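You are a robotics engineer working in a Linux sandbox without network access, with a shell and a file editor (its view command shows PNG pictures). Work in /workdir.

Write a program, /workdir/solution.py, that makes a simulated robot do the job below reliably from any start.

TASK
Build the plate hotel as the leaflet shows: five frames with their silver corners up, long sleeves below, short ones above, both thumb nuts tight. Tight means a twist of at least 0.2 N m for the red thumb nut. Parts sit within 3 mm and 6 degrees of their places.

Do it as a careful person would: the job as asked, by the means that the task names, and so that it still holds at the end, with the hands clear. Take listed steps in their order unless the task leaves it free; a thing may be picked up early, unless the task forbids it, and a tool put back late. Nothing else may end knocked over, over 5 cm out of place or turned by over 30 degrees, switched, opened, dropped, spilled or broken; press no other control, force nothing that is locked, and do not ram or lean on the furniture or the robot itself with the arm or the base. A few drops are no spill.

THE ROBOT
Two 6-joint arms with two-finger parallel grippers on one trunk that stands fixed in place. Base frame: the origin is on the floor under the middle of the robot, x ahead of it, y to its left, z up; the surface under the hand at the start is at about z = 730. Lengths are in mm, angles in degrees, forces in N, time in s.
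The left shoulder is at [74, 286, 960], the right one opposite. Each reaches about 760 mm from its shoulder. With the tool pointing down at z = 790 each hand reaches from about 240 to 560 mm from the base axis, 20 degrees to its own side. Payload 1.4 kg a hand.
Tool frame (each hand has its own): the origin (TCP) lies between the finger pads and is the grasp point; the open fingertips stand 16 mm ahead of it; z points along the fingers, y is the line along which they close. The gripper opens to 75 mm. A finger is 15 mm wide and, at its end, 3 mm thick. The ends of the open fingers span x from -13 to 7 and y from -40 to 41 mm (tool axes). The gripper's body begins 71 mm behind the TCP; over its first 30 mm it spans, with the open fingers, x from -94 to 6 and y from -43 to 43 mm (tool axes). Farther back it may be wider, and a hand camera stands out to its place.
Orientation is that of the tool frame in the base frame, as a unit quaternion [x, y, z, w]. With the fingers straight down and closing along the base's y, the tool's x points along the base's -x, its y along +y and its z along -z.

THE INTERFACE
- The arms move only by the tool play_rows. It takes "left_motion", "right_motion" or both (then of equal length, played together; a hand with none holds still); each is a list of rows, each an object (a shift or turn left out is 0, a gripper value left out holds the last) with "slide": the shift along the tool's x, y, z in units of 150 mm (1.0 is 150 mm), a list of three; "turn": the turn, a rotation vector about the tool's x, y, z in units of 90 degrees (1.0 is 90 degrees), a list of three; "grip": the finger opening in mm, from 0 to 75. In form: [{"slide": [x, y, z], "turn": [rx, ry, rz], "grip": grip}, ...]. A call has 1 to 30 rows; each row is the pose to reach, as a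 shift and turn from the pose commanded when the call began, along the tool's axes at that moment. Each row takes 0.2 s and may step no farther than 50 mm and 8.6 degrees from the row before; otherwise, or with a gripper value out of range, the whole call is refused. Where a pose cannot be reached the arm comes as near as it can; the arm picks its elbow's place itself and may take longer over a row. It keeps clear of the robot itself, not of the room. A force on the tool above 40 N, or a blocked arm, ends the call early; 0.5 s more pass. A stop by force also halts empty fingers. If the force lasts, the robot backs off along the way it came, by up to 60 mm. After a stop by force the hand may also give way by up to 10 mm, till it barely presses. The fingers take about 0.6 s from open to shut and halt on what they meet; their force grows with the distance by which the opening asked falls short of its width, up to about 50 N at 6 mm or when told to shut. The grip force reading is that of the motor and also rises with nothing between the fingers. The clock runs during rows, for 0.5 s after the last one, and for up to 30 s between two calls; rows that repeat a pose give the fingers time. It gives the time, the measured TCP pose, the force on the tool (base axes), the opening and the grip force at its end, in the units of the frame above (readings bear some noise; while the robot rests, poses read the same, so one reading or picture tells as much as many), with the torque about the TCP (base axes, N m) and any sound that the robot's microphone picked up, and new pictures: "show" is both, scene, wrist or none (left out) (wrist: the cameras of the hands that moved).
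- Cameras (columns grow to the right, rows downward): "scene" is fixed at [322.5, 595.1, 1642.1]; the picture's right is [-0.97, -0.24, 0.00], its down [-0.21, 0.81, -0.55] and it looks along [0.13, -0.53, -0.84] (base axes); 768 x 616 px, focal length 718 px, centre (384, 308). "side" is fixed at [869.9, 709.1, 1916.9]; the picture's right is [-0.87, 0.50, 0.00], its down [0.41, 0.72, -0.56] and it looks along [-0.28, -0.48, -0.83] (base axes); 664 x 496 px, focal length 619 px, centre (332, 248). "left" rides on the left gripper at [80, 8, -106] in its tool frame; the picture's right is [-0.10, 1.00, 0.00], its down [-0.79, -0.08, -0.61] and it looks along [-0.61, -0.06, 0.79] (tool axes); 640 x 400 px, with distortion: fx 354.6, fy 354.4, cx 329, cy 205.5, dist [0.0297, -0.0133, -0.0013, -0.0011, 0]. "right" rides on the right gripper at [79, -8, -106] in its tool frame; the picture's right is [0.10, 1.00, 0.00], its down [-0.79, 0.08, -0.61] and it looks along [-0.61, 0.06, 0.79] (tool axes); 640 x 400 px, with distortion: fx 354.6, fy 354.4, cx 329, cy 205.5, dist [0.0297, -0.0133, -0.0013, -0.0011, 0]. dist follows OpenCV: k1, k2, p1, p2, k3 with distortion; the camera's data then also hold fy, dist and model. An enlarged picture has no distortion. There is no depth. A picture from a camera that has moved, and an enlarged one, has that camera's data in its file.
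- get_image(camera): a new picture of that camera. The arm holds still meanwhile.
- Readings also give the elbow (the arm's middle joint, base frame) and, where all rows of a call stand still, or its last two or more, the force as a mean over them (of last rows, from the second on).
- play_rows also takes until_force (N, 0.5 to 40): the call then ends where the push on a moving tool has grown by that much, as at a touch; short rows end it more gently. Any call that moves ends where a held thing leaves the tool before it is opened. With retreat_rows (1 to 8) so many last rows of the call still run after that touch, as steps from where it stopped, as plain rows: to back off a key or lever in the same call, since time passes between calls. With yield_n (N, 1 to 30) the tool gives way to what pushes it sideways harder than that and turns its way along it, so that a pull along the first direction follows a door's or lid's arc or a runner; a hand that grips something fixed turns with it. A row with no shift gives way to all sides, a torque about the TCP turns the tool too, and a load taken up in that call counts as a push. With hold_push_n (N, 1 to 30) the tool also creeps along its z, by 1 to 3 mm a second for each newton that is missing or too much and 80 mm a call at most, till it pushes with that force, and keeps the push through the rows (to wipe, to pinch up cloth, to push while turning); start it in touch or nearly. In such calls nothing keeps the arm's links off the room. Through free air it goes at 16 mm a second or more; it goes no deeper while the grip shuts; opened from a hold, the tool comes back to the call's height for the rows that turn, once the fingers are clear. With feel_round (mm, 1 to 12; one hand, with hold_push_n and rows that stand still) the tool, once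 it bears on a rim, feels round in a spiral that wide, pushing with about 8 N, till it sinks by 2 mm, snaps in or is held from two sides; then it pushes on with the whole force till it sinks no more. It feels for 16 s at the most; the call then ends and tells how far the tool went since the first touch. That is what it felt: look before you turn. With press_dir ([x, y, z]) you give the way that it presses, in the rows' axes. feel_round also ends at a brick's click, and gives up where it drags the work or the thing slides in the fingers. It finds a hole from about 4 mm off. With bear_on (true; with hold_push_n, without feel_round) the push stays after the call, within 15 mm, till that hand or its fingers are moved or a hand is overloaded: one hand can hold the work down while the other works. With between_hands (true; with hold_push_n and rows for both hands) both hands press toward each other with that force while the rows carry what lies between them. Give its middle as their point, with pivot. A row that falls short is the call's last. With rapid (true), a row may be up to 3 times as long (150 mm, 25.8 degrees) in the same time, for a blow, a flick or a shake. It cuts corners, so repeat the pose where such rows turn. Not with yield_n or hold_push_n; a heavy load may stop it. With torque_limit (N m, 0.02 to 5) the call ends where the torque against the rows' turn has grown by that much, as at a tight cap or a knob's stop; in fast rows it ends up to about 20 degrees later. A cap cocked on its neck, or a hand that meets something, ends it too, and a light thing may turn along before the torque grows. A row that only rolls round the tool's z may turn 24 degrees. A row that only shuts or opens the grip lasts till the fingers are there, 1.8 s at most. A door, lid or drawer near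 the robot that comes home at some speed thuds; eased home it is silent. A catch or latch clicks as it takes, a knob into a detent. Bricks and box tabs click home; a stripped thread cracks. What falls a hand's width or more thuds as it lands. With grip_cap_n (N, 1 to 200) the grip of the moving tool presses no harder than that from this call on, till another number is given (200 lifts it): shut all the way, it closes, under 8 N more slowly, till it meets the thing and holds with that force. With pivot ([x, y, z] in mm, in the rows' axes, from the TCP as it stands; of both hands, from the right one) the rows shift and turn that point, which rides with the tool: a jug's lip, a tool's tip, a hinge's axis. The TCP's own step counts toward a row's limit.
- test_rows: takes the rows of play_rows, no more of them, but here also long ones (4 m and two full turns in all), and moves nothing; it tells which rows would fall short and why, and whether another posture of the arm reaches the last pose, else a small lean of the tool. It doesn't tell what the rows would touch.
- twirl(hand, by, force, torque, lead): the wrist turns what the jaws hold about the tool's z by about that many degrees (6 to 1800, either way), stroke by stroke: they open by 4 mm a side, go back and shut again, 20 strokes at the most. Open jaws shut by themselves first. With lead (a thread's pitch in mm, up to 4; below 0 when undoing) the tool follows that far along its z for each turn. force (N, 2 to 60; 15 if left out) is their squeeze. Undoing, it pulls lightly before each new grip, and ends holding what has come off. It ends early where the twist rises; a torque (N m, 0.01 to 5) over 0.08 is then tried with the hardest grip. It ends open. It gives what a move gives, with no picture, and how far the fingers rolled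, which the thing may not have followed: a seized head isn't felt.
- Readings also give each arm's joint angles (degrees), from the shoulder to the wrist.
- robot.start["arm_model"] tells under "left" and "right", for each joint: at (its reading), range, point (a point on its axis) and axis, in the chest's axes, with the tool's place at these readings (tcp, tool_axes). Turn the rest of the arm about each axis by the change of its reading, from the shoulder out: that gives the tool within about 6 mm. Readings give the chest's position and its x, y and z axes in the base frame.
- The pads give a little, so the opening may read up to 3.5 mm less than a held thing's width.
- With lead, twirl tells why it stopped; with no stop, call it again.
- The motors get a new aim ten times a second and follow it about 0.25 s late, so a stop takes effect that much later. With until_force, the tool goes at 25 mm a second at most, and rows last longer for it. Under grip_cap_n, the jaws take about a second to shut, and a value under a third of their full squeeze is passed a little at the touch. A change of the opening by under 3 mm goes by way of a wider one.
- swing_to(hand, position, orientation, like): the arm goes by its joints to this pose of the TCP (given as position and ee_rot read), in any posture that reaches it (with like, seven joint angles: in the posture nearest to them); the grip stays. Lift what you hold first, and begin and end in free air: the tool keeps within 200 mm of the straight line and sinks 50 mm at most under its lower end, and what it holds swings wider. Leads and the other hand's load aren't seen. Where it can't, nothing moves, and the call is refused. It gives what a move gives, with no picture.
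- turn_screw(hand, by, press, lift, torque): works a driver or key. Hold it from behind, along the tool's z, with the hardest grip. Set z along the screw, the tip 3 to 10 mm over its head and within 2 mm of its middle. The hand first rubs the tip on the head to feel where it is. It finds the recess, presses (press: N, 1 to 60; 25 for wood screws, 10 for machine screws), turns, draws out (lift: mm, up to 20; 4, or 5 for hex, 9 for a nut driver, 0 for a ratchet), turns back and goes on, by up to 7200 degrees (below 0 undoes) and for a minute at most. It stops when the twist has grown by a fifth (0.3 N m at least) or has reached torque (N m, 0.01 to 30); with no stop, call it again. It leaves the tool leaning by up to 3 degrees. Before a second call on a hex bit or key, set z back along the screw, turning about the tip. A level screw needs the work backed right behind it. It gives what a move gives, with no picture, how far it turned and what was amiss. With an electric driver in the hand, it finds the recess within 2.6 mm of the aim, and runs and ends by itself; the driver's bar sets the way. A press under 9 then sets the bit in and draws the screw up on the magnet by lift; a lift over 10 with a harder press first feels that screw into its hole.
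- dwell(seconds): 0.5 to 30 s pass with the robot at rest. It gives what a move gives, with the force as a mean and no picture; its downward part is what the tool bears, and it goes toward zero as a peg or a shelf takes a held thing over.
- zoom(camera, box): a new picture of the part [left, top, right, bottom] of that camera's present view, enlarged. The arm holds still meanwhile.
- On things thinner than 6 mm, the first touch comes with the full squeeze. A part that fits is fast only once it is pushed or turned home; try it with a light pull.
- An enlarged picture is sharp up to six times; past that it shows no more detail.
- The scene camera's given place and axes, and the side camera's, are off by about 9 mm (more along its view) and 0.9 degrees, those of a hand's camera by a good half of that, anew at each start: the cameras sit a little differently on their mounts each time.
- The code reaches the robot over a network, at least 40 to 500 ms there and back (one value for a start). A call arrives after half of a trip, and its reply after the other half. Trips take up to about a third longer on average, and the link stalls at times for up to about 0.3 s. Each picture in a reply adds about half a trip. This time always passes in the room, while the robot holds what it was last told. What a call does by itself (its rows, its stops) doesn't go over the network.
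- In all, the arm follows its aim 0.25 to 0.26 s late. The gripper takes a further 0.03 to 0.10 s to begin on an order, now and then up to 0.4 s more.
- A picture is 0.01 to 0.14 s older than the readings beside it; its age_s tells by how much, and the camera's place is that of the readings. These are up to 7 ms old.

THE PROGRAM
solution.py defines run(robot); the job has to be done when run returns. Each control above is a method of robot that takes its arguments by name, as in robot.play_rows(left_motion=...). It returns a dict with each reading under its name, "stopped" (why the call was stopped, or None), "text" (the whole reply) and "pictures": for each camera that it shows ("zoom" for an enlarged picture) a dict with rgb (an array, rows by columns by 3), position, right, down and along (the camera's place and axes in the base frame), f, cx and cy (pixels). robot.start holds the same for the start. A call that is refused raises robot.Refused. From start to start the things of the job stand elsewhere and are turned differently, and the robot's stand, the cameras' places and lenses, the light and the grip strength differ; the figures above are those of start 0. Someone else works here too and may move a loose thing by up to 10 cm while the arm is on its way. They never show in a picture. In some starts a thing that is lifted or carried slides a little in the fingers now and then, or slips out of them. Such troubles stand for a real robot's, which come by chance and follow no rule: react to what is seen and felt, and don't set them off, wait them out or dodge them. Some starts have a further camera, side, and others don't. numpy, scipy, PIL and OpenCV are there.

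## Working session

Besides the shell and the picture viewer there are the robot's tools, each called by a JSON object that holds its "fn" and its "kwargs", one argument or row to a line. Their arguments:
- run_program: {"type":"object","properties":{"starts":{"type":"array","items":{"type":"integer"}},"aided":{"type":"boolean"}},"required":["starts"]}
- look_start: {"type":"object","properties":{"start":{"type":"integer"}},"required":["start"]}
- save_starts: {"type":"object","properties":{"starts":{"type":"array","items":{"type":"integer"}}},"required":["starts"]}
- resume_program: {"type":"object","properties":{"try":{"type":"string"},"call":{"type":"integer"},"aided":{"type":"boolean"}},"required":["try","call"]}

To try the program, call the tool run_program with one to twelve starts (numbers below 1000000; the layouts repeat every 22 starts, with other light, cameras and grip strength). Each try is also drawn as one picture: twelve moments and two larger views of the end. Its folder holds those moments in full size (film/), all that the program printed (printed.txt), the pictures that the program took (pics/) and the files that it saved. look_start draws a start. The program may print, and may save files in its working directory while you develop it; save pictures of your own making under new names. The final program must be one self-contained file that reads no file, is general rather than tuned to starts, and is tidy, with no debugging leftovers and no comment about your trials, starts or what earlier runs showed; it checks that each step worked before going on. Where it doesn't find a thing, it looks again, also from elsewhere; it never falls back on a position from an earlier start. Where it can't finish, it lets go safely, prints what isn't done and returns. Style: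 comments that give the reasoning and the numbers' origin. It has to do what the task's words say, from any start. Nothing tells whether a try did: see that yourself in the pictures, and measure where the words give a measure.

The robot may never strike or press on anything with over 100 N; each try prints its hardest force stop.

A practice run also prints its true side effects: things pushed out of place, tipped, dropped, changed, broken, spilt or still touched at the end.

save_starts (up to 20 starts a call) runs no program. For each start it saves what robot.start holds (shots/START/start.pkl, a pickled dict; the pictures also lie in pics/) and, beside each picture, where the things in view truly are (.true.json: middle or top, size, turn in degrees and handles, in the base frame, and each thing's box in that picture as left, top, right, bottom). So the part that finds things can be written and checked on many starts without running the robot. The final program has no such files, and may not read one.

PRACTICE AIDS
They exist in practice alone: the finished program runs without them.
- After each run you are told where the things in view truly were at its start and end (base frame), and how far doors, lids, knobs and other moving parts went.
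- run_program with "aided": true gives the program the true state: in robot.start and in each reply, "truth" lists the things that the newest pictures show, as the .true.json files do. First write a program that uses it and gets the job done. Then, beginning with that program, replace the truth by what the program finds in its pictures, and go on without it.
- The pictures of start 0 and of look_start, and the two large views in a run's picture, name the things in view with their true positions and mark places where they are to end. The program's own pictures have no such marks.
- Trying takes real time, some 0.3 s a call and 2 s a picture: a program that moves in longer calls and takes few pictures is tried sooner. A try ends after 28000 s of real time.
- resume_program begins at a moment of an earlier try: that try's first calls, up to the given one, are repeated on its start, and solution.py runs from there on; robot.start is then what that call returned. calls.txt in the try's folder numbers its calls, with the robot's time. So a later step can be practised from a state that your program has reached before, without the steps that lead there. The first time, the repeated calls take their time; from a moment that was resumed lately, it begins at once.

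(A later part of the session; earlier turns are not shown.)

```bash
cd /workdir/dev; sed -n 280,300p m6.py; echo ------; cat m4.py
```

```text
        paths = paths[norm(np.diff(paths, axis=1) * [2, 2, 1.5, 1, 1, .7]).sum(1).argsort()[:2500]]
        for leeway in (0, .4, .8):
            for path in paths:
                if all(shortfall(tuple(path[i]), tuple(path[i + 1])) <= leeway for i in (0, 2, 1)):
                    return path
        return None

    def stances(self, part, side):
        """The poses that a part may be taken to stand at, as it looks alike in all of them."""
        T, middle = self.where(part), self.middle(part)
        if part.kind == 'frame':
            return T @ pose(R=about(2, np.array([0, np.pi])))
        if abs(T[2, 2]) < .7:
            turn = about(2, np.arctan2(T[1, 2], T[0, 2])) @ about(1, np.pi / 2)
            turns = np.array([turn, turn @ about(2 if part.kind == 'nut' else 0, np.pi)])
        else:
            turns = about(2, bearing(side, middle)[1] + np.arange(-105, 106, 15) * DEG) @ about(1, np.pi * (T[2, 2] < 0))
        return pose(middle - part.shape.height / 2 * turns[..., 2], turns)

    def holds(self, part):
        """All ways in which a hand can reach a loose part without meeting anything fixed."""
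------


# ---------------------------------------------------------------- moving and looking

def paced(side, path, stride):
    """Rows along a path of joint angles: one for each stride in mm, shorter ones at both ends."""
    fine = np.concatenate([np.linspace(a, b, 12, endpoint=False) for a, b in zip(path, path[1:])] + [path[-1:]])
    change = np.diff(fk(side, fine), axis=0)
    # A turn of the hand or of a joint counts as the way of a point 250 mm off its axis.
    turn = np.maximum(norm(norm(change[:, :3, :3])) / np.sqrt(2), abs(np.diff(fine, axis=0)).max(1))
    # Near full stretch the readings trail the elbow, by 0.3 s at a bend of 20 degrees and as 1 / bend^2 beyond.
    # A hand would dip by centimetres unnoticed, so the elbow is slowed till it trails by under a degree.
    stretch = 12 * stride * abs(np.diff(1 / np.maximum(fine[:, 2] - STRAIGHT, .2)))
    way = np.r_[0, np.cumsum(np.max([norm(change[:, :3, 3]), 250 * turn, stretch], 0))]
    shares = np.r_[.6, np.ones(int(way[-1] / stride)), .45, .15]
    return np.stack([np.interp(way[-1] * np.cumsum(shares) / shares.sum(), way, q) for q in fine.T], -1)


class Rig:
    """The robot with what is believed of it: moves to true poses and takes pictures."""

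    def __init__(self, robot):
        self.robot, self.reply = robot, robot.start
        if restore(self): return  # DEV
        self.arms = {side: Arm(side, robot.start) for side in SIGN}
        self.world = Planner(self.arms)
        self.views = {name: View(name, picture) for name, picture in robot.start['pictures'].items()}
        for side, arm in self.arms.items():
            self.world.mounts[side] = inv(arm.read_pose) @ self.views[side].given

    def note(self, reply):
        self.reply = reply
        for arm in self.arms.values():
            arm.read(reply)

    def take_charge(self, side):
        """Swing to where the hand is: that is the one move after which its command is known for certain."""
        arm = self.arms[side]
        q = np.clip(arm.q + arm.lead(arm.q), LOW, HIGH)
        T = fk(side, q)
        try:
            self.note(self.robot.swing_to(hand=side, position=T[:3, 3].tolist(), like=self.reply[side + '_joint angles'],
                                          orientation=Rotation.from_matrix(T[:3, :3]).as_quat().tolist()))
        except self.robot.Refused:
            say('swing refused', side)  # DEV
            return
        arm.command, arm.way, arm.astray = q, np.zeros(6), bool(self.reply['stopped'])

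    def send(self, tracks, grip=None, **options):
        """Play tracks of joint commands, of equal length; grip is an opening for all hands that take part."""
        tracks = {side: np.clip(track, LOW, HIGH) for side, track in tracks.items()}
        tracks = subdivided(tracks, {side: self.arms[side].command for side in tracks})
        grip = {} if grip is None else {'grip': float(grip)}
        for i in range(0, max(map(len, tracks.values())), 30):
            rows = {s + '_motion': rows_for(s, self.arms[s].command, t[i:i + 30], grip) for s, t in tracks.items()}
            self.note(self.robot.play_rows(**rows, **options))
            for side, track in tracks.items():
                self.arms[side].command = track[i:i + 30][-1]
                self.arms[side].astray |= 'short by' in self.reply['text']
            log(self)  # DEV
            if self.reply['stopped']:
                # A stop sets the commands of both arms to about where they are.
                for arm in self.arms.values():
                    arm.command, arm.astray = arm.q, True
                raise Mishap(self.reply['stopped'])
        for arm in self.arms.values():
            arm.pass_to(arm.q)

    def follow(self, paths, grip=None, free=True, **options):
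        """Lead arms along paths of true joint angles.  In free air they have to arrive."""
        tracks = {}
        for side, path in paths.items():
            tracks[side] = self.arms[side].commands([q - self.world.slack(side, q) for q in np.r_[path, path[-1:]]])
        self.send(tracks, grip, **options)
        for side in paths if free else ():
            arm = self.arms[side]
            if abs(arm.strain()).max() > 4 * DEG:
                arm.astray = True
                say('held up', arm.strain() / DEG)  # DEV
                raise Mishap('the %s arm is held up' % side)

    def go(self, side, T, stride=30., **options):
        """Move a hand along the straight line to a pose."""
        q, room = ik(side, blend(self.world.where(side), T, 6))
        if room[-1] < 3:
            raise Mishap('the %s hand cannot reach so far' % side)
        self.follow({side: paced(side, np.r_[[self.world.joints(side)], q], stride)}, **options)

    def rise(self, side, height, stride):
        """Lift a hand straight up, by as much of this height as its reach allows."""
        poses = shifted(self.world.where(side), np.outer(np.linspace(0, height, 12), UP))
        self.go(side, poses[np.argmax(np.r_[ik(side, poses[1:])[1] < 6, True])], stride, free=False)

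    def together(self, poses, stride, **options):
        """Move both hands in step through equally many poses."""
        paths = {side: np.r_[[self.world.joints(side)], ik(side, T)[0]] for side, T in poses.items()}
        rows = max(len(paced(side, path, stride)) for side, path in paths.items())
        t = np.interp(np.arange(1, rows + 1), [0, rows - 1, rows], [0, 1 - .3 / rows, 1])
        self.follow({side: np.stack([np.interp(t, np.linspace(0, 1, len(q)), q) for q in path.T], -1)
                     for side, path in paths.items()}, **options)

    def travel(self, side, q, **options):
        """Move an arm to a posture, round all that is in the way."""
        if abs(q - self.world.joints(side)).max() > 2 * DEG or options:
            if self.arms[side].astray:
                self.take_charge(side)
            path = self.world.route(side, q)
            if path is None:
                self.rise(side, 50, 12)
                path = self.world.route(side, q)
            if path is None:
                raise Mishap('there is no clear way for the %s arm' % side)
            self.follow({side: paced(side, path, 36.)}, **options)

    def grip(self, sides, opening, **options):
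        self.send({side: [self.arms[side].command] for side in sides}, opening, **options)

    def grips(self, side, width):
        """The pads give by up to 3.5 mm."""
        return -4.5 < self.arms[side].opening - width < 2

    def shut(self, sides, width, force=200):
        """Close on things of this width, and tell whether they are held.  Fingers that start late get more time."""
        for _ in range(3):
            self.grip(sides, 0, grip_cap_n=force)
            if all(self.arms[side].opening < width + 1 for side in sides):
                break
        return all(self.grips(side, width) for side in sides)

    def nudge(self, side, step):
        """Turn some joints a little.  The others get a command in the middle of their friction, and so stay."""
        arm, way, rows = self.arms[side], np.sign(step), 1 + int(abs(step).max() / (.35 * DEG))
        first = arm.q + arm.lead(arm.q) + way * (arm.friction(arm.q) + LASH * (1 - way * arm.play))
        arm.way, arm.moved = np.where(way != 0, way, arm.way), way != 0
        self.send({side: [first + step * (k + 1) / rows for k in range(rows)]})

    def trim(self, side, goal, points, tolerance, tries, weights):
        """Bring points of the tool to where they lie at the goal pose; gives what is left, in mm times the weights.

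        Each joint that moves errs, the elbow most, so the fewest and lightest joints do it."""
        arm, owed = self.arms[side], np.zeros(6)
        for attempt in range(tries + 1):
            T = self.world.where(side)
            here = apply(T, points)
            miss = (apply(goal, points) - here) @ weights.T
            turn = T[:3, :3] @ untwist(inv(T) @ goal)[3:]
            say('   trim', (apply(goal, points) - here).ravel(), turn / DEG)  # DEV
            if norm(miss).max() < tolerance or attempt == tries:
                return norm(miss).max()
            places, axes = chain(side, arm.q)[1:]
            A = np.concatenate([weights @ np.cross(axes, p - places).T for p in here] + [30 * axes.T])
            b, options = np.r_[miss.ravel(), 30 * turn], []
            for used in np.array(list(np.ndindex((2,) * 6)))[1:]:
                step = used * np.linalg.solve((A * used).T @ (A * used) + 15 ** 2 * np.eye(6), (A * used).T @ b)
                risk = norm(A.T) * used * JUDDER * np.where(np.sign(step) == arm.way, 1, 1.3)
                options.append((norm(A @ step - b) ** 2 + risk @ risk, step))
            # A joint that stuck gets the last step on top, or at least its judder.
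            step, before = min(options, key=lambda o: o[0])[1], arm.q
            step = step + owed * (owed * step > 0)
            self.nudge(side, step)
            owed = np.sign(step) * np.maximum(abs(step), JUDDER) * (abs(arm.q - before) < .3 * abs(step))

    def sink(self, side, depth):
        """Lower a hand by its shoulder alone: at the height of the rod tips that is straight down."""
        places, axes = chain(side, self.arms[side].q)[1:]
        self.nudge(side, depth * np.eye(6)[1] / -np.cross(axes[1], self.world.where(side)[:3, 3] - places[1])[2])

    def jiggle(self, side, point):
        """Press a point of the tool down with 4 N while a side force of 2.5 N circles, to shake a hole down its chamfer.

        That is half of what would tip the base.  The elbow is left to stick; the other joints are led past their friction."""
        arm = self.arms[side]
        T, places, axes = chain(side, arm.q)
        bend = lambda force: (np.cross(apply(T, point) - places, force) * axes).sum(1) / 1000 / STIFFNESS
        pressing = arm.q + arm.lead(arm.q) + bend(-4 * UP) + arm.friction(arm.q) * np.eye(6)[1]
        asides = [bend(2.5 * turn[:, 0]) for turn in about(2, np.arange(9) * 45 * DEG)]
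        arm.way, arm.moved = np.zeros(6), np.zeros(6, bool)
        self.send({side: [pressing + aside + np.sign(aside) * arm.friction(arm.q) * [1, 0, 0, 1, 1, 1] for aside in asides] + [pressing]})

    def view_of(self, camera, picture):
        view = View(camera, picture)
        if camera in SIGN:
            # A hand camera's data tell the arm's pose more finely, and more lately, than the readings.
            arm = self.arms[camera]
            arm.q = ik(camera, view.given @ inv(self.world.mounts[camera]))[0]
            arm.pass_to(arm.q)
        return view

    def look(self, camera):
        reply = self.robot.get_image(camera=camera)
        TRUTH[:] = reply.get('truth') or []  # DEV
        return self.view_of(camera, reply['pictures'][camera])

    def zoom(self, camera, points, margin):
        """Enlarge the part of a camera's view that shows these points of the room, with a margin in mm."""
        view = self.views[camera]
        X = apply(inv(self.world.where(view)), points)
        uv, pad = view.px(X), margin * view.f[0] / max(X[:, 2].min(), 50)
        half = np.clip(((np.ptp(uv, axis=0) / 2 + pad) / view.size).max(), 1 / 12, .5) * view.size
        middle = np.clip((uv.min(0) + uv.max(0)) / 2, half, view.size - half)
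        box = [int(v) for v in np.r_[middle - half, middle + half]]
        return self.view_of(camera, self.robot.zoom(camera=camera, box=box)['pictures']['zoom'])
```

```bash
cd /workdir/dev; sed -n 1,300p m7.py
```

```text
# ---------------------------------------------------------------- the job

# The leaflet's order, from the base up.
ORDER = ['frame', 'long', 'long'] * 2 + ['frame', 'short', 'short'] * 2 + ['frame', 'nut', 'nut']
NAMES = {'plate': 'peg plate', 'base': 'base', 'frame': 'frame', 'long': 'long sleeve', 'short': 'short sleeve', 'nut': 'thumb nut'}
# In kg, from how far the arms sag under them.
MASS = {'frame': .25, 'long': .02, 'short': .01, 'nut': .01}
# The force in N with which each hand has to pull for the base to slide, from how far the arms lag.
DRAG = 4.5
# The rods' pitch in mm, and how high a nut's foot is when its thread first bites; both were measured on the kit.
THREAD, BITE = 1.25, ROD_TOP - 5
# The twist in N m at which a nut counts as tight: the 0.2 that is asked for, and the reading's noise on top.
TIGHT = .28
# So many steps may pass without a part being fitted; a mishap counts four.
PATIENCE = 32
# Pad place, azimuth and tilt for the left hand: out of the other's way, and places to look over the table from.
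PARKED = (320, 320, 1070), 0, 20
LOOKOUTS = [((400, 250, 900), 10, 5), ((420, 200, 1010), -35, 10), ((380, 330, 860), 25, 15), ((280, 170, 980), -60, -5),
            ((500, 300, 960), 0, 15), ((300, 380, 930), 50, -10), ((560, 200, 930), -60, 25), ((290, 200, 880), -85, 5)]


class Job(Rig):
    def __init__(self, robot):
        super().__init__(robot)
        if hasattr(self, 'tight'): return  # DEV
        self.tight, self.hold, self.searched, self.turns = set(), None, False, list(SIGN)

    # -- looking

    def survey(self, camera, view=None):
        view = view or self.look(camera)
        if camera in SIGN and self.world.held(camera) is None:
            self.world.see_fingers(view)
        seen = self.world.survey(view)
        show(self, view)  # DEV
        return seen

    def posture(self, side, place):
        (x, y, z), azimuth, tilt = place
        return ik(side, tool([x, y * SIGN[side], z], azimuth * SIGN[side] * DEG, tilt * DEG))[0]

    def park(self, *sides):
        for side in sides:
            self.travel(side, self.posture(side, PARKED))

    def look_from(self, side, place):
        q = self.posture(side, place)
        if self.world.clearance(balls(side, q[None], 75), arm=OTHER[side])[0] > 25:
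            self.travel(side, q, grip=75)
            self.survey(side)

    def get_ready(self):
        """Find the parts.  Seeing the same ones from several postures also shows how each arm's readings err."""
        world = self.world
        if world.parts: return resumed(self)  # DEV
        for side in SIGN:
            world.see_fingers(self.views[side])
        for camera in sorted(self.views, key=lambda name: name in SIGN):
            world.survey(self.views[camera])
            show(self, self.views[camera])  # DEV
        self.park(*SIGN)
        for side in SIGN:
            for place in LOOKOUTS[:4]:
                self.look_from(side, place)
            self.park(side)
        for camera in self.views:
            self.survey(camera)

    def inspect(self, camera, points):
        """A close picture, from a hand, of some points at the hotel."""
        world = self.world
        self.travel(camera, world.viewpoint(camera, points, world.joints(OTHER[camera])), grip=75)
        world.loosen(world.base(), 1, 0, .5)
        view = self.look(camera)
        world.see(view, world.base())
        return view

    def find_on_rod(self, part, side, foot):
        """Look for a part on a side's rod with its foot about so high.  Gives the height found, or None and loses it."""
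        world = self.world
        world.put(part, world.seat(part.kind, side, foot), (.4, 1.5, .2, .3), world.base())
        for camera in (OTHER[side], side):
            view = self.inspect(camera, apply(world.where(part), part.shape.marks))
            before = world.x.copy(), world.P.copy()
            seen, height = world.see(view, part, .55).taken, world.where(part)[2, 3] - TABLE
            show(self, view, 'confirm')  # DEV
            say('  found at', height, foot, seen)  # DEV
            # The bare base looks much like a frame that lies 7 mm or more too low.
            if seen and abs(height - foot) < 4.5:
                return height
            world.x, world.P = before
            world.distrust(camera)
        world.lose(part)
        return None

    def find_on_tip(self, part, side):
        """Look for a part that has come to rest on a side's rod tip.  It counts as loose, to be fetched off.

        A frame may also hang with one hole on its rod, where that jams: 5 to 10 degrees down."""
        world = self.world
        perch = lambda lean: world.seat(part.kind, side, ROD_TOP - 2 - SPAN * abs(lean)) @ pose(R=about(1, lean))
        for camera in (OTHER[side], side):
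            view = self.inspect(camera, apply(perch(0), part.shape.marks))
            for lean in (0, -4, 4, -8, 8):
                world.put(part, perch(lean * DEG * (part.kind == 'frame')), (3, 2.5, 1.5, 2))
                if world.see(view, part, .7).taken:
                    show(self, view, 'tip')  # DEV
                    say('  perched', untwist(inv(perch(0)) @ world.where(part)))  # DEV
                    return
            show(self, view, 'tip')  # DEV
            world.forget(part)

    def search(self, kind):
        """Look for what is missing: at the rods, where a part may have slipped on, then all over the table."""
        world = self.world
        if kind in world.fallen:
            # What made the part fall may have pushed the base, too.
            world.base().votes = 1
            for side in SIGN:
                self.look_from(side, LOOKOUTS[1])
            for side in world.due()[:1 if kind == 'frame' else 2]:
                if kind in world.missing():
                    self.find_on_rod(Part(kind), side, BITE if kind == 'nut' else world.top(side))
                if kind in world.missing():
                    self.find_on_tip(Part(kind), side)
        for place, side in product(LOOKOUTS, SIGN):
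            if world.missing():
                self.look_from(side, place)
            for camera in set(self.views) - set(SIGN) if world.missing() else ():
                self.survey(camera)
        self.searched = True

    # -- taking and setting down

    def pinch(self, hold):
        """Shut a hand on a part, after a last look from just above.  Gives the tool pose that it was to have."""
        world, part, side, grasp, self.hold = self.world, hold.part, hold.side, hold.grasp, hold
        say('take', part.kind, side, hold.stance[:3, 3], 'cost', hold.cost, 'tilt', np.arccos(-(hold.stance @ grasp.coming)[2, 2]) / DEG, 'width', grasp.width, 'pitch', pitch_of(hold.stance), grasp.use, grasp.opening)  # DEV
        self.park(OTHER[side])
        self.travel(side, ik(side, shifted(hold.pose, HOVER * UP))[0], grip=grasp.opening)
        world.loosen(part, 3, .3, 3, .3)
        view = self.look(side)
        if part not in self.survey(side, view):
            world.disbelieve(part)
            raise Mishap('the %s is not where it was' % NAMES[part.kind])
        if part.kind in ('frame', 'nut') and world.turned_over(view, part):
            raise Mishap('the %s lies the other way up' % NAMES[part.kind])
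        stance = min(world.stances(part, side), key=lambda T: norm(norm((T - hold.stance)[:3, :3])))
        if norm(stance[:3, 3] - hold.stance[:3, 3]) > 12 or abs(stance - hold.stance)[:3, :3].max() > .2:
            raise Mishap('the %s has been moved' % NAMES[part.kind])
        hold.stance, T = stance, stance @ grasp.coming
        hold.pose = T
        self.go(side, shifted(T, 9 * UP), 20)
        self.go(side, T, 5)
        # A finger that touches a standing sleeve 4 mm before the other would tip it over; a frame just slides.
        weights = np.diag([.4, .4, .75] if part.kind == 'frame' else [.6, .85, .7]) @ about(2, -yaw_of(T))
        if self.trim(side, T, [PAD], 1.2, 4, weights) > 3.5:
            raise Mishap('the fingers do not get round the %s' % NAMES[part.kind])
        # To tow a frame, the pads needn't lie flat on it.
        if not (self.shut([side], grasp.width) or grasp.use == 'tow' and self.arms[side].opening > 12):
            say('  shut', self.arms[side].opening)  # DEV
            part.votes = 1
            raise Mishap('the fingers missed the %s' % NAMES[part.kind])
        say('  shut', self.arms[side].opening, self.reply[side + '_gripper_force'])  # DEV
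        return T

    def take(self, hold):
        """Pick a part up, and measure how it sits in the hand."""
        world, part, side, grasp, T = self.world, hold.part, hold.side, hold.grasp, self.pinch(hold)
        # The fingers centre the part between them; along their pads it stays where it stood.
        off = (apply(inv(world.where(side)), apply(T, PAD)) - PAD) * [1, 0, 1]
        world.put(part, world.where(side) @ pose(off) @ inv(grasp.held), self.unsure(part, 1), side)
        self.arms[side].load = MASS[part.kind] * GRAVITY, part.rest[:3, 3]
        self.go(side, shifted(T, 15 * UP), 8)
        self.rise(side, HOVER - 15, 20)
        self.check_hold(side, grasp.width)

    def tow(self, hold):
        """Slide a frame nearer that lies too far off to be lifted."""
        T, shift = self.pinch(hold), self.world.towing(hold)
        say('tow', shift)  # DEV
        self.go(hold.side, shifted(T, shift + UP), 8, free=False)
        self.grip([hold.side], hold.grasp.opening)
        self.world.put(hold.part, shifted(hold.stance, shift), (8, .1, 8, .05))
        self.rise(hold.side, HOVER, 18)
        self.survey(hold.side)

    @staticmethod
    def unsure(part, times):
        """Doubt about a held part's pose.  A frame is held by one end, so a small turn moves its middle."""
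        return np.array([2.5, 2.5, 1.5, 2] if part.kind == 'frame' else [1.2, 1.2, 2, 2]) * times

    def check_hold(self, side, width):
        """Look at a held part.  It may have slid, so the search is wider than the doubt about it."""
        world, part = self.world, self.world.held(side)
        view = self.look(side)
        world.loosen(part, *self.unsure(part, .5))
        if self.grips(side, width) and not world.see(view, part).taken:
            world.loosen(part, *self.unsure(part, 3))
            if not world.see(view, part).taken:
                show(self, view)  # DEV
                raise Mishap('the %s is not seen in the hand' % NAMES[part.kind])
        show(self, view)  # DEV
        if not self.grips(side, width):
            raise Mishap('the %s has slipped out' % NAMES[part.kind])
        return view

    def placing(self, side, T):
        """The tool pose that has the held part at T."""
        return T @ inv(self.world.where(self.world.held(side))) @ self.world.where(side)

    def let_go(self, side, opening, T, doubt, holder=None):
        part = self.world.held(side)
        self.arms[side].load = NO_LOAD
        self.grip([side], opening)
        self.world.put(part, T, doubt, holder)

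    def set_down(self, side, T, opening):
        """Put the held part at T.  If it is among the rods it first goes straight up, over their tips."""
        world = self.world
        skin = spread(world.held(side).shape.skin, world.where(world.held(side))[None])
        low = TABLE + ROD_TOP + 15 - skin[..., 2].min()
        if low > 0 and gap(skin, TOWER, world.where(world.base()))[0] < 1:
            self.rise(side, low, 12)
        self.travel(side, ik(side, self.placing(side, shifted(T, HOVER * UP)))[0])
        self.go(side, self.placing(side, shifted(T, 7 * UP)), 18)
        self.go(side, self.placing(side, shifted(T, -1.5 * UP)), 3, free=False)
        self.let_go(side, opening, T, (4, .3, 4, .3))
        self.rise(side, HOVER, 18)
        self.survey(side)

    def fetch(self, part, sides, keep):
        """Put a part where it is out of the way and easy to take; what hinders that goes first."""
        world = self.world
        for _ in range(3):
            holds = world.fetching(part)
            if not holds or not holds[0].blockers:
                break
            part, sides, keep = holds[0].blockers[0], SIGN, keep + [(Cloud(holds[0].cloud), np.eye(4))]
        if holds and holds[0].grasp.use == 'tow' and not holds[0].blockers:
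            return self.tow(holds[0])
        holds = [hold for hold in holds if hold.grasp.use != 'tow']
        # A nut that has fallen over is first stood up, by quarter turns, for whichever hand.
        sides = SIGN if part.kind == 'nut' and world.where(part)[2, 2] < .7 else sides
        for pitch in (0, 90, 270):
            tried = set()
            for hold in holds:
                if not hold.blockers and hold.can_rest(pitch) and (hold.side, hold.grasp) not in tried and len(tried) < 8:
                    tried.add((hold.side, hold.grasp))
                    T = world.spot(hold, pitch, sides, keep)
                    if T is not None:
                        say('fetch to', T[:3, 3], yaw_of(T) / DEG, pitch)  # DEV
                        self.take(hold)
                        hold.stance = T
                        return self.set_down(hold.side, T, hold.grasp.opening)
        # It may have been seen wrongly, so it is looked for anew; or the base may leave more room elsewhere.
        world.forget(part)
        world.failed_sites.append(world.site)
        raise Mishap('a %s cannot be fetched' % NAMES[part.kind])

    def drag(self, way, hauls):
        """Slide the base to its working place by its rods.  At over 2 kg it is too heavy to lift at full reach."""
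        world, base = self.world, self.world.base()
        say('drag', way[0, :3, 3], yaw_of(way[0]) / DEG, way[-1, :3, 3], yaw_of(way[-1]) / DEG, [(h.pad, round(h.tilt / DEG), round(h.aside / DEG)) for h in hauls])  # DEV
        for haul in hauls:
            self.travel(haul.side, ik(haul.side, haul.poses(way[0], 45))[0], grip=40)
            world.loosen(base, 2, 0, 1)
            self.survey(haul.side)
        now = world.where(world.base())
        if abs(now - way[0])[:3, 3].max() > 8 or abs(wrap(yaw_of(now) - yaw_of(way[0]))) > .1:
            raise Mishap('the base has been moved')
        self.together({haul.side: haul.poses(now[None]) for haul in hauls}, 12)
        if not self.shut(SIGN, 2 * ROD_RADIUS, 30):
            raise Mishap('the fingers missed a rod')
        # The arms are soft, so each is led by the force that its rod takes, and each leg starts from where they got to.
        for goal in way[[2, 4, 6, 8, 8]]:
            turn = wrap(yaw_of(goal) - yaw_of(now))
            moves = [((goal - now) @ haul.pad)[:3] for haul in hauls]
            if norm(moves).max() > 7:
                for haul, move in zip(hauls, moves):
                    self.arms[haul.side].load = -DRAG * move / norm(moves).max(), PAD
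                self.together({haul.side: haul.poses(sweep(now, goal, turn)[1:]) for haul in hauls}, 9, free=False)
                a, b = (apply(world.where(haul.side), PALM) for haul in sorted(hauls, key=lambda haul: haul.pad[0]))
                now = flat(*(a + b)[:2] / 2, np.arctan2(*(b - a)[1::-1]))
                world.put(base, now, (5, .1, 3, .05))
                say('  dragged', (goal - now)[:3, 3], wrap(yaw_of(goal) - yaw_of(now)) / DEG, a, b)  # DEV
        for arm in self.arms.values():
            arm.load = NO_LOAD
        self.together({haul.side: haul.poses(now[None]) for haul in hauls}, 9, free=False)
        self.grip(SIGN, 40)
        self.together({haul.side: haul.poses(now[None], 45) for haul in hauls}, 15)
        for side in SIGN:
            self.survey(side)

    # -- threading

    def measure_at_rod(self, side, width, points):
        """Measure the held part against the rods, from its own hand and, across that, from the other.
```

```bash
cd /workdir/dev; sed -n 300,600p m7.py
```

```text
        """Measure the held part against the rods, from its own hand and, across that, from the other.

        Tells whether the other hand's enlarged picture showed the part with a rod, or a nut with the frame under it."""
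        world, part, base, other = self.world, self.world.held(side), self.world.base(), OTHER[side]
        served = SIGN if part.kind == 'frame' else [side]
        # A rod is thin and may be mistaken for the gap beside it, so what is stacked right under it goes first.
        cues = [base] + list(dict.fromkeys(p for s in SIGN for p in world.threaded(s)[-1:]))
        rod = lambda s: world.see_rod(view, base, world.end(s), max(world.top(s), ROD_TOP - 70)).taken
        world.loosen(base, .7, 0, .3)
        view = self.check_hold(side, width)
        for cue in cues:
            world.see(view, cue, .7)
        rod(side)
        show(self, view, 'rod')  # DEV
        view = self.look(other)
        for cue in cues + [part]:
            world.see(view, cue, .7)
        show(self, view, 'obs')  # DEV
        view = self.zoom(other, points, 15)
        seen = world.see(view, part).taken
        landmarks = [world.see(view, cue, .7).taken for cue in cues if part.kind == 'nut'] + [rod(s) for s in served]
        show(self, view, 'zoom')  # DEV
        return seen and any(landmarks)

    def drop_on(self, side, holes, tips):
        """Lower the held part so that its holes take the rods' tips.  Tells whether they did."""
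        world, part = self.world, self.world.held(side)
        off = lambda: apply(world.where(part), holes) - tips
        # A part that has missed stops on a tip, or 3 mm lower on the thread's shoulder.  A nut drops only 5 mm in all.
        wanted, enough = (4, 2.7) if part.kind == 'nut' else (6.5, 6)
        self.sink(side, off()[:, 2].max() + (7 if part.kind == 'nut' else 11))
        for hole in np.resize(holes, (2 * len(holes), 3)):
            say('   sank', off().ravel(), self.arms[side].lag() / DEG)  # DEV
            if off()[:, 2].max() > -wanted and norm(off()[:, :2]).max() < 5:
                self.jiggle(side, apply(inv(world.where(side)) @ world.where(part), hole))
        say('  sunk', off().ravel(), self.arms[side].lag() / DEG)  # DEV
        return off()[:, 2].max() < -enough and norm(off()[:, :2]).max() < 7

    def thread(self, side, grasp):
        """Put the held part on its rod, or a frame on both, and follow it down as far as the hand can."""
        world, part, other = self.world, self.world.held(side), OTHER[side]
        kind, holes = part.kind, np.array([(SPAN, 0, 0), (-SPAN, 0, 0)] if part.kind == 'frame' else [(0., 0, 0)])
        held = lambda: inv(world.where(part)) @ world.where(side)
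        cost, azimuth = world.threading(kind, side, held(), grasp.width)
        if cost == np.inf:
            raise Mishap('the %s sits badly in the hand' % NAMES[kind])
        at = lambda foot: world.seat(kind, side, foot, azimuth) @ held()
        tips = lambda: apply(world.seat(kind, side, ROD_TOP, azimuth), holes)
        points = np.concatenate([tips() + h * UP for h in (-30, -10, 8)] + [
            apply(world.seat(kind, side, ROD_TOP + 7, azimuth), part.shape.marks)])

        def lined_up():
            """Measure and trim in turn.  The chamfers catch a rod from 2.5 mm off; half of that is left for the measuring."""
            for _ in range(4):
                if not self.measure_at_rod(side, grasp.width, points):
                    return False
                before = apply(world.where(part), holes)
                left = self.trim(side, at(ROD_TOP + 7), apply(inv(held()), holes), .8, 4, np.diag([1, 1, .2]))
                say('  left', left, 'moved', norm(apply(world.where(part), holes) - before).max())  # DEV
                if left < 1.3 and norm(apply(world.where(part), holes) - before).max() < 6:
                    break
            return left < 2.5

        self.travel(side, ik(side, at(ROD_TOP + 24))[0])
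        for _ in range(4):
            self.travel(other, world.viewpoint(other, points, ik(side, at(ROD_TOP + 7))[0]), grip=75)
            self.go(side, at(ROD_TOP + 8), 8)
            if lined_up() and self.drop_on(side, holes, tips()):
                break
            self.rise(side, 18 + (tips() - apply(world.where(part), holes))[:, 2].max(), 8)
            self.take_charge(side)
            world.distrust(other)
        else:
            raise Mishap('the %s does not go on its rod' % NAMES[kind])
        opening, grip, seat = grasp.width + 14, held(), world.top(side)
        if kind == 'nut':
            # A first turn, with a light push, starts the thread, so that the nut can't wobble when it is let go.
            turned = np.clip(world.stroke(side, grip)[1], azimuth - 60 * DEG, azimuth)
            self.park(other)
            self.shut([side], grasp.width, 20)
            self.turn(side, grip, BITE - 2, azimuth, turned, free=False)
            self.let_go(side, opening, world.seat(kind, side, BITE), (.4, 1.5, .2, .3), world.base())
            self.turn(side, grip, BITE, turned, azimuth)
            return self.rise(side, 25, 15)
        foot = world.depth(side, grip, kind, azimuth, opening)
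        self.go(side, at(foot), 12, free=False)
        say('  down to', foot, 'seat', seat, world.where(part)[2, 3] - TABLE, self.arms[side].strain() / DEG)  # DEV
        self.let_go(side, opening, world.seat(kind, side, seat), (.4, .3, .2, .3), world.base())
        self.go(side, world.seat(kind, side, ROD_TOP + 12, azimuth) @ grip, 20, free=False)
        if self.find_on_rod(part, side, seat) is None:
            raise Mishap('the %s is not seen on its seat' % NAMES[kind])

    # -- the nuts

    def turn(self, side, held, foot, a, b, **options):
        """Swing a hand round its rod from one azimuth to another, as if it held a nut with its foot so high."""
        path = ik(side, self.world.seat('nut', side, foot, np.linspace(a, b, 25)) @ held)[0]
        self.follow({side: paced(side, path, 30.)}, **options)

    def screw(self, nut, side):
        """Turn a nut down stroke by stroke, till the twist on it is high enough.

        twirl would need the tool upright over the rod, which is out of reach."""
        world, seat, width = self.world, self.world.top(side) - nut.shape.height, 2 * nut.shape.radius
        # A steeper hand grips the nut better, a flatter one has longer strokes.
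        held = max((holding((3, 0, 14.5), 0, tilt * DEG) for tilt in (22, 30, 38, 46, 52)),
                   key=lambda held: np.ptp(world.stroke(side, held)) - 1.6 * np.arccos(-held[2, 2]))
        first, last = world.stroke(side, held)
        if first - last < 30 * DEG:
            raise Mishap('the %s hand has no room to turn its nut' % side)
        here = middle = (first + last) / 2
        foot = max(world.where(nut)[2, 3] - TABLE, seat)
        say('screw', side, first / DEG, last / DEG, foot, np.arccos(-held[2, 2]) / DEG)  # DEV
        hover = lambda: self.travel(side, ik(side, world.seat('nut', side, foot + 28, middle) @ held)[0], grip=width + 15)
        self.park(OTHER[side])
        hover()
        world.loosen(world.base(), 1, 0, .5)
        view = self.look(side)
        self.survey(side, view)
        if not world.see(view, nut).taken:
            if self.find_on_rod(nut, side, foot) is None:
                raise Mishap('the thumb nut is not on its rod')
            self.park(OTHER[side])
            hover()
        show(self, view, 'nut')  # DEV
        foot = max(world.where(nut)[2, 3] - TABLE, seat)
        self.go(side, world.seat('nut', side, foot, middle) @ held, 10)

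        def swing(azimuth, **options):
            nonlocal here
            self.turn(side, held, foot, here, azimuth, **options)
            here = azimuth
            return self.reply[side + '_wrist_torque'][2]

        def stroke(azimuths, squeeze, limit):
            """Grip, turn piece by piece till the twist passes the limit, and let go.  Gives the twist and whether the pads slid."""
            nonlocal foot
            swing(azimuths[0])
            goal = world.seat('nut', side, foot, here) @ held
            say('  pad off', apply(held @ inv(goal) @ world.where(side), PAD) - apply(held, PAD), 'room', ik(side, goal)[1])  # DEV
            if norm(apply(world.where(side), PAD) - apply(goal, PAD)) > 4:
                self.go(side, goal, 5)
            if not self.shut([side], width, squeeze):
                raise Mishap('the fingers missed the thumb nut')
            axis = lambda: (world.where(side) @ inv(held))[:2, 3]
            gripped = axis()
            for azimuth in azimuths[1:]:
                twist = swing(azimuth, free=False) - zero
                # Pads that slide round a fast nut roll the hand aside, and off the nut after some 10 mm.
                slid = norm(axis() - gripped) > 5.5
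                say('  turned', foot, azimuth / DEG, self.arms[side].opening, self.reply[side + '_gripper_force'], axis() - gripped, untwist(inv(world.seat('nut', side, foot, here)) @ world.where(side) @ inv(held))[:3], 'twist', twist, zero, nut_truth(self, side) if len(azimuths) > 2 else '')  # DEV
                if twist > limit or slid:
                    break
            # The pads give and creep, so the nut follows only nine tenths of a stroke.
            foot = max(foot - .9 * THREAD * (azimuths[0] - here) / (2 * np.pi), seat)
            world.put(nut, world.seat('nut', side, foot), (.3, 1, 0, .3), world.base())
            self.grip([side], width + 15)
            return twist, slid

        # The twist grows by 0.007 N m a degree once the nut is down, so it is read every 30 degrees, or every 10 near the end.
        long, short = np.linspace(first, last, 2 + int((first - last) / (30.1 * DEG))), middle + np.linspace(15, -15, 4) * DEG
        # The joints' friction shows in the torque that is read, so a stroke with open fingers gives its zero.
        zero = np.mean([swing(azimuth) for azimuth in short][1:])
        # Long strokes with a light grip run the nut down, short firm ones tighten it.
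        # The pads slip at 0.012 N m for each newton, so the thread can't be stripped.
        resisted, confirmed = False, 0
        for _ in range(12 + int(3 * np.pi * (foot + 1 - seat) / THREAD / (first - last))):
            twist, slid = stroke(short, 40, TIGHT) if resisted else stroke(long, 20, TIGHT / 2)
            confirmed = (confirmed + 1) * (resisted and twist > TIGHT)
            resisted = slid or twist > TIGHT / 2
            if confirmed == 2:
                break
        else:
            raise Mishap('the thumb nut does not get tight')
        swing(middle)
        self.rise(side, 30, 15)
        found = self.find_on_rod(nut, side, seat)
        if found is None or found > seat + 2.5:
            raise Mishap('the thumb nut is not seen down on the frame')
        self.tight.add(side)

    # -- the whole

    def step(self):
        """Do the next thing: tighten a nut, look for what is missing, make room, move the base, fetch a part or fit one."""
        world, self.hold = self.world, None
        self.survey('scene')
        for arm in self.arms.values():
            # Rows are shifts from the last command, so an error in that would stay; each step starts afresh.
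            arm.astray = True
        kind = ORDER[min(len(world.stack()), len(ORDER) - 1)]
        if world.missing() and not self.searched:
            return self.search(kind)
        world.wary = False
        for side in set(SIGN) - self.tight:
            for part in world.threaded(side):
                if part.kind == 'nut':
                    return self.screw(part, side)
        for needed in (*SINGLE, kind):
            if not world.loose(needed):
                raise Mishap('no %s is to be found' % NAMES[needed])
        way, hauls, chores = world.station()
        keep = [(YARD, T) for T in (way[::2] if hauls else way[:1])]
        if chores:
            return self.fetch(chores[0], SIGN, keep)
        if hauls:
            return self.drag(way, hauls)
        best = {(part, side): world.best_hold(part, side) for part in world.loose(kind) for side in SIGN}
        # Of parts that come in pairs, each arm takes first what the other could not use.
        worth = lambda part, side: (min(best[part, side][0], 200) + norm(world.middle(part) - root(side)) / 50
                                    - (kind != 'frame') * min(best[part, OTHER[side]][0], 200) / 3)
        part, side = min(product(world.loose(kind), world.due()), key=lambda pair: worth(*pair))
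        hold = best[part, side][1]
        if hold is None:
            return self.fetch(part, [side], keep)
        if hold.blockers:
            return self.fetch(hold.blockers[0], SIGN, keep + [(Cloud(hold.cloud), np.eye(4))])
        self.take(hold)
        self.thread(side, hold.grasp)

    def recover(self):
        """Get both hands free and empty: a part that is still held goes back to where it was taken."""
        world = self.world
        for side, arm in self.arms.items():
            if world.held(side) and arm.opening < 9:
                world.lose(world.held(side))
            if not world.held(side):
                arm.load = NO_LOAD
            self.take_charge(side)
            if not world.held(side) and arm.opening < 50:
                self.grip([side], arm.opening + 18)
        for side, arm in self.arms.items():
            if world.held(side):
                self.park(OTHER[side])
                self.set_down(side, self.hold.stance, arm.opening + 18)
        # One arm may be in the other's way, so they take turns at going first.
        self.turns.reverse()
        self.park(*self.turns)

    def attempt(self, action):
        """Whether an action went without a mishap.  Whatever went wrong, the hands are still to be brought clear."""
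        try:
            action()
            return True
        except Exception as mishap:
            if not isinstance(mishap, (Mishap, self.robot.Refused)): import traceback; say('CRASH', traceback.format_exc())  # DEV
            print('At %.0f s: %s.' % (self.reply['t'], mishap))
            say('MISHAP', mishap)  # DEV
            self.world.failed_holds += [self.hold] if self.hold and action == self.step else []
            self.searched = False
            return False

    def lower(self, side):
        """Bring what a hand holds straight down till it rests on something."""
        world = self.world
        part = world.held(side)
        height = apply(world.where(part), part.shape.skin)[:, 2].min() - TABLE
        self.go(side, shifted(world.where(side), -height * UP), 10, free=False, until_force=15)

    def build(self):
        world = self.world
        progress = lambda: len(world.stack()) + len(self.tight)
        fine, patience = self.attempt(self.get_ready), PATIENCE
        while len(self.tight) < 2 and patience > 0:
            keep_state(self, fine)  # DEV
            before = progress()
            fine = self.attempt(self.step if fine else self.recover)
            patience -= 1 if fine else 4
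            if progress() > before:
                patience, world.failed_views, world.failed_sites, world.mirages = PATIENCE, [], [], []
        if not self.attempt(self.recover):
            for side in SIGN:
                if world.held(side):
                    self.attempt(lambda: self.lower(side))
                    self.attempt(lambda: self.grip([side], 75))
                    world.lose(world.held(side))
            self.attempt(self.recover)

    def report(self):
        undone = ['%s (part %d of %d) not fitted' % (NAMES[kind], i + 1, len(ORDER))
                  for i, kind in enumerate(ORDER) if i >= len(self.world.stack())]
        undone += ['%s thumb nut not tight' % side for side in SIGN if side not in self.tight]
        print('Not done: %s.' % '; '.join(undone) if undone else 'The plate hotel is built and both thumb nuts are tight.')


def run(robot):
    job = Job(counted(robot)); hooked(job)  # DEV
    try:  # DEV
        job.build()  # DEV
        job.report()  # DEV
    except SystemExit:  # DEV
        pass  # DEV
    finally:  # DEV
        finish(job)  # DEV
    return  # DEV
    job = Job(robot)
    job.build()
    job.report()
```

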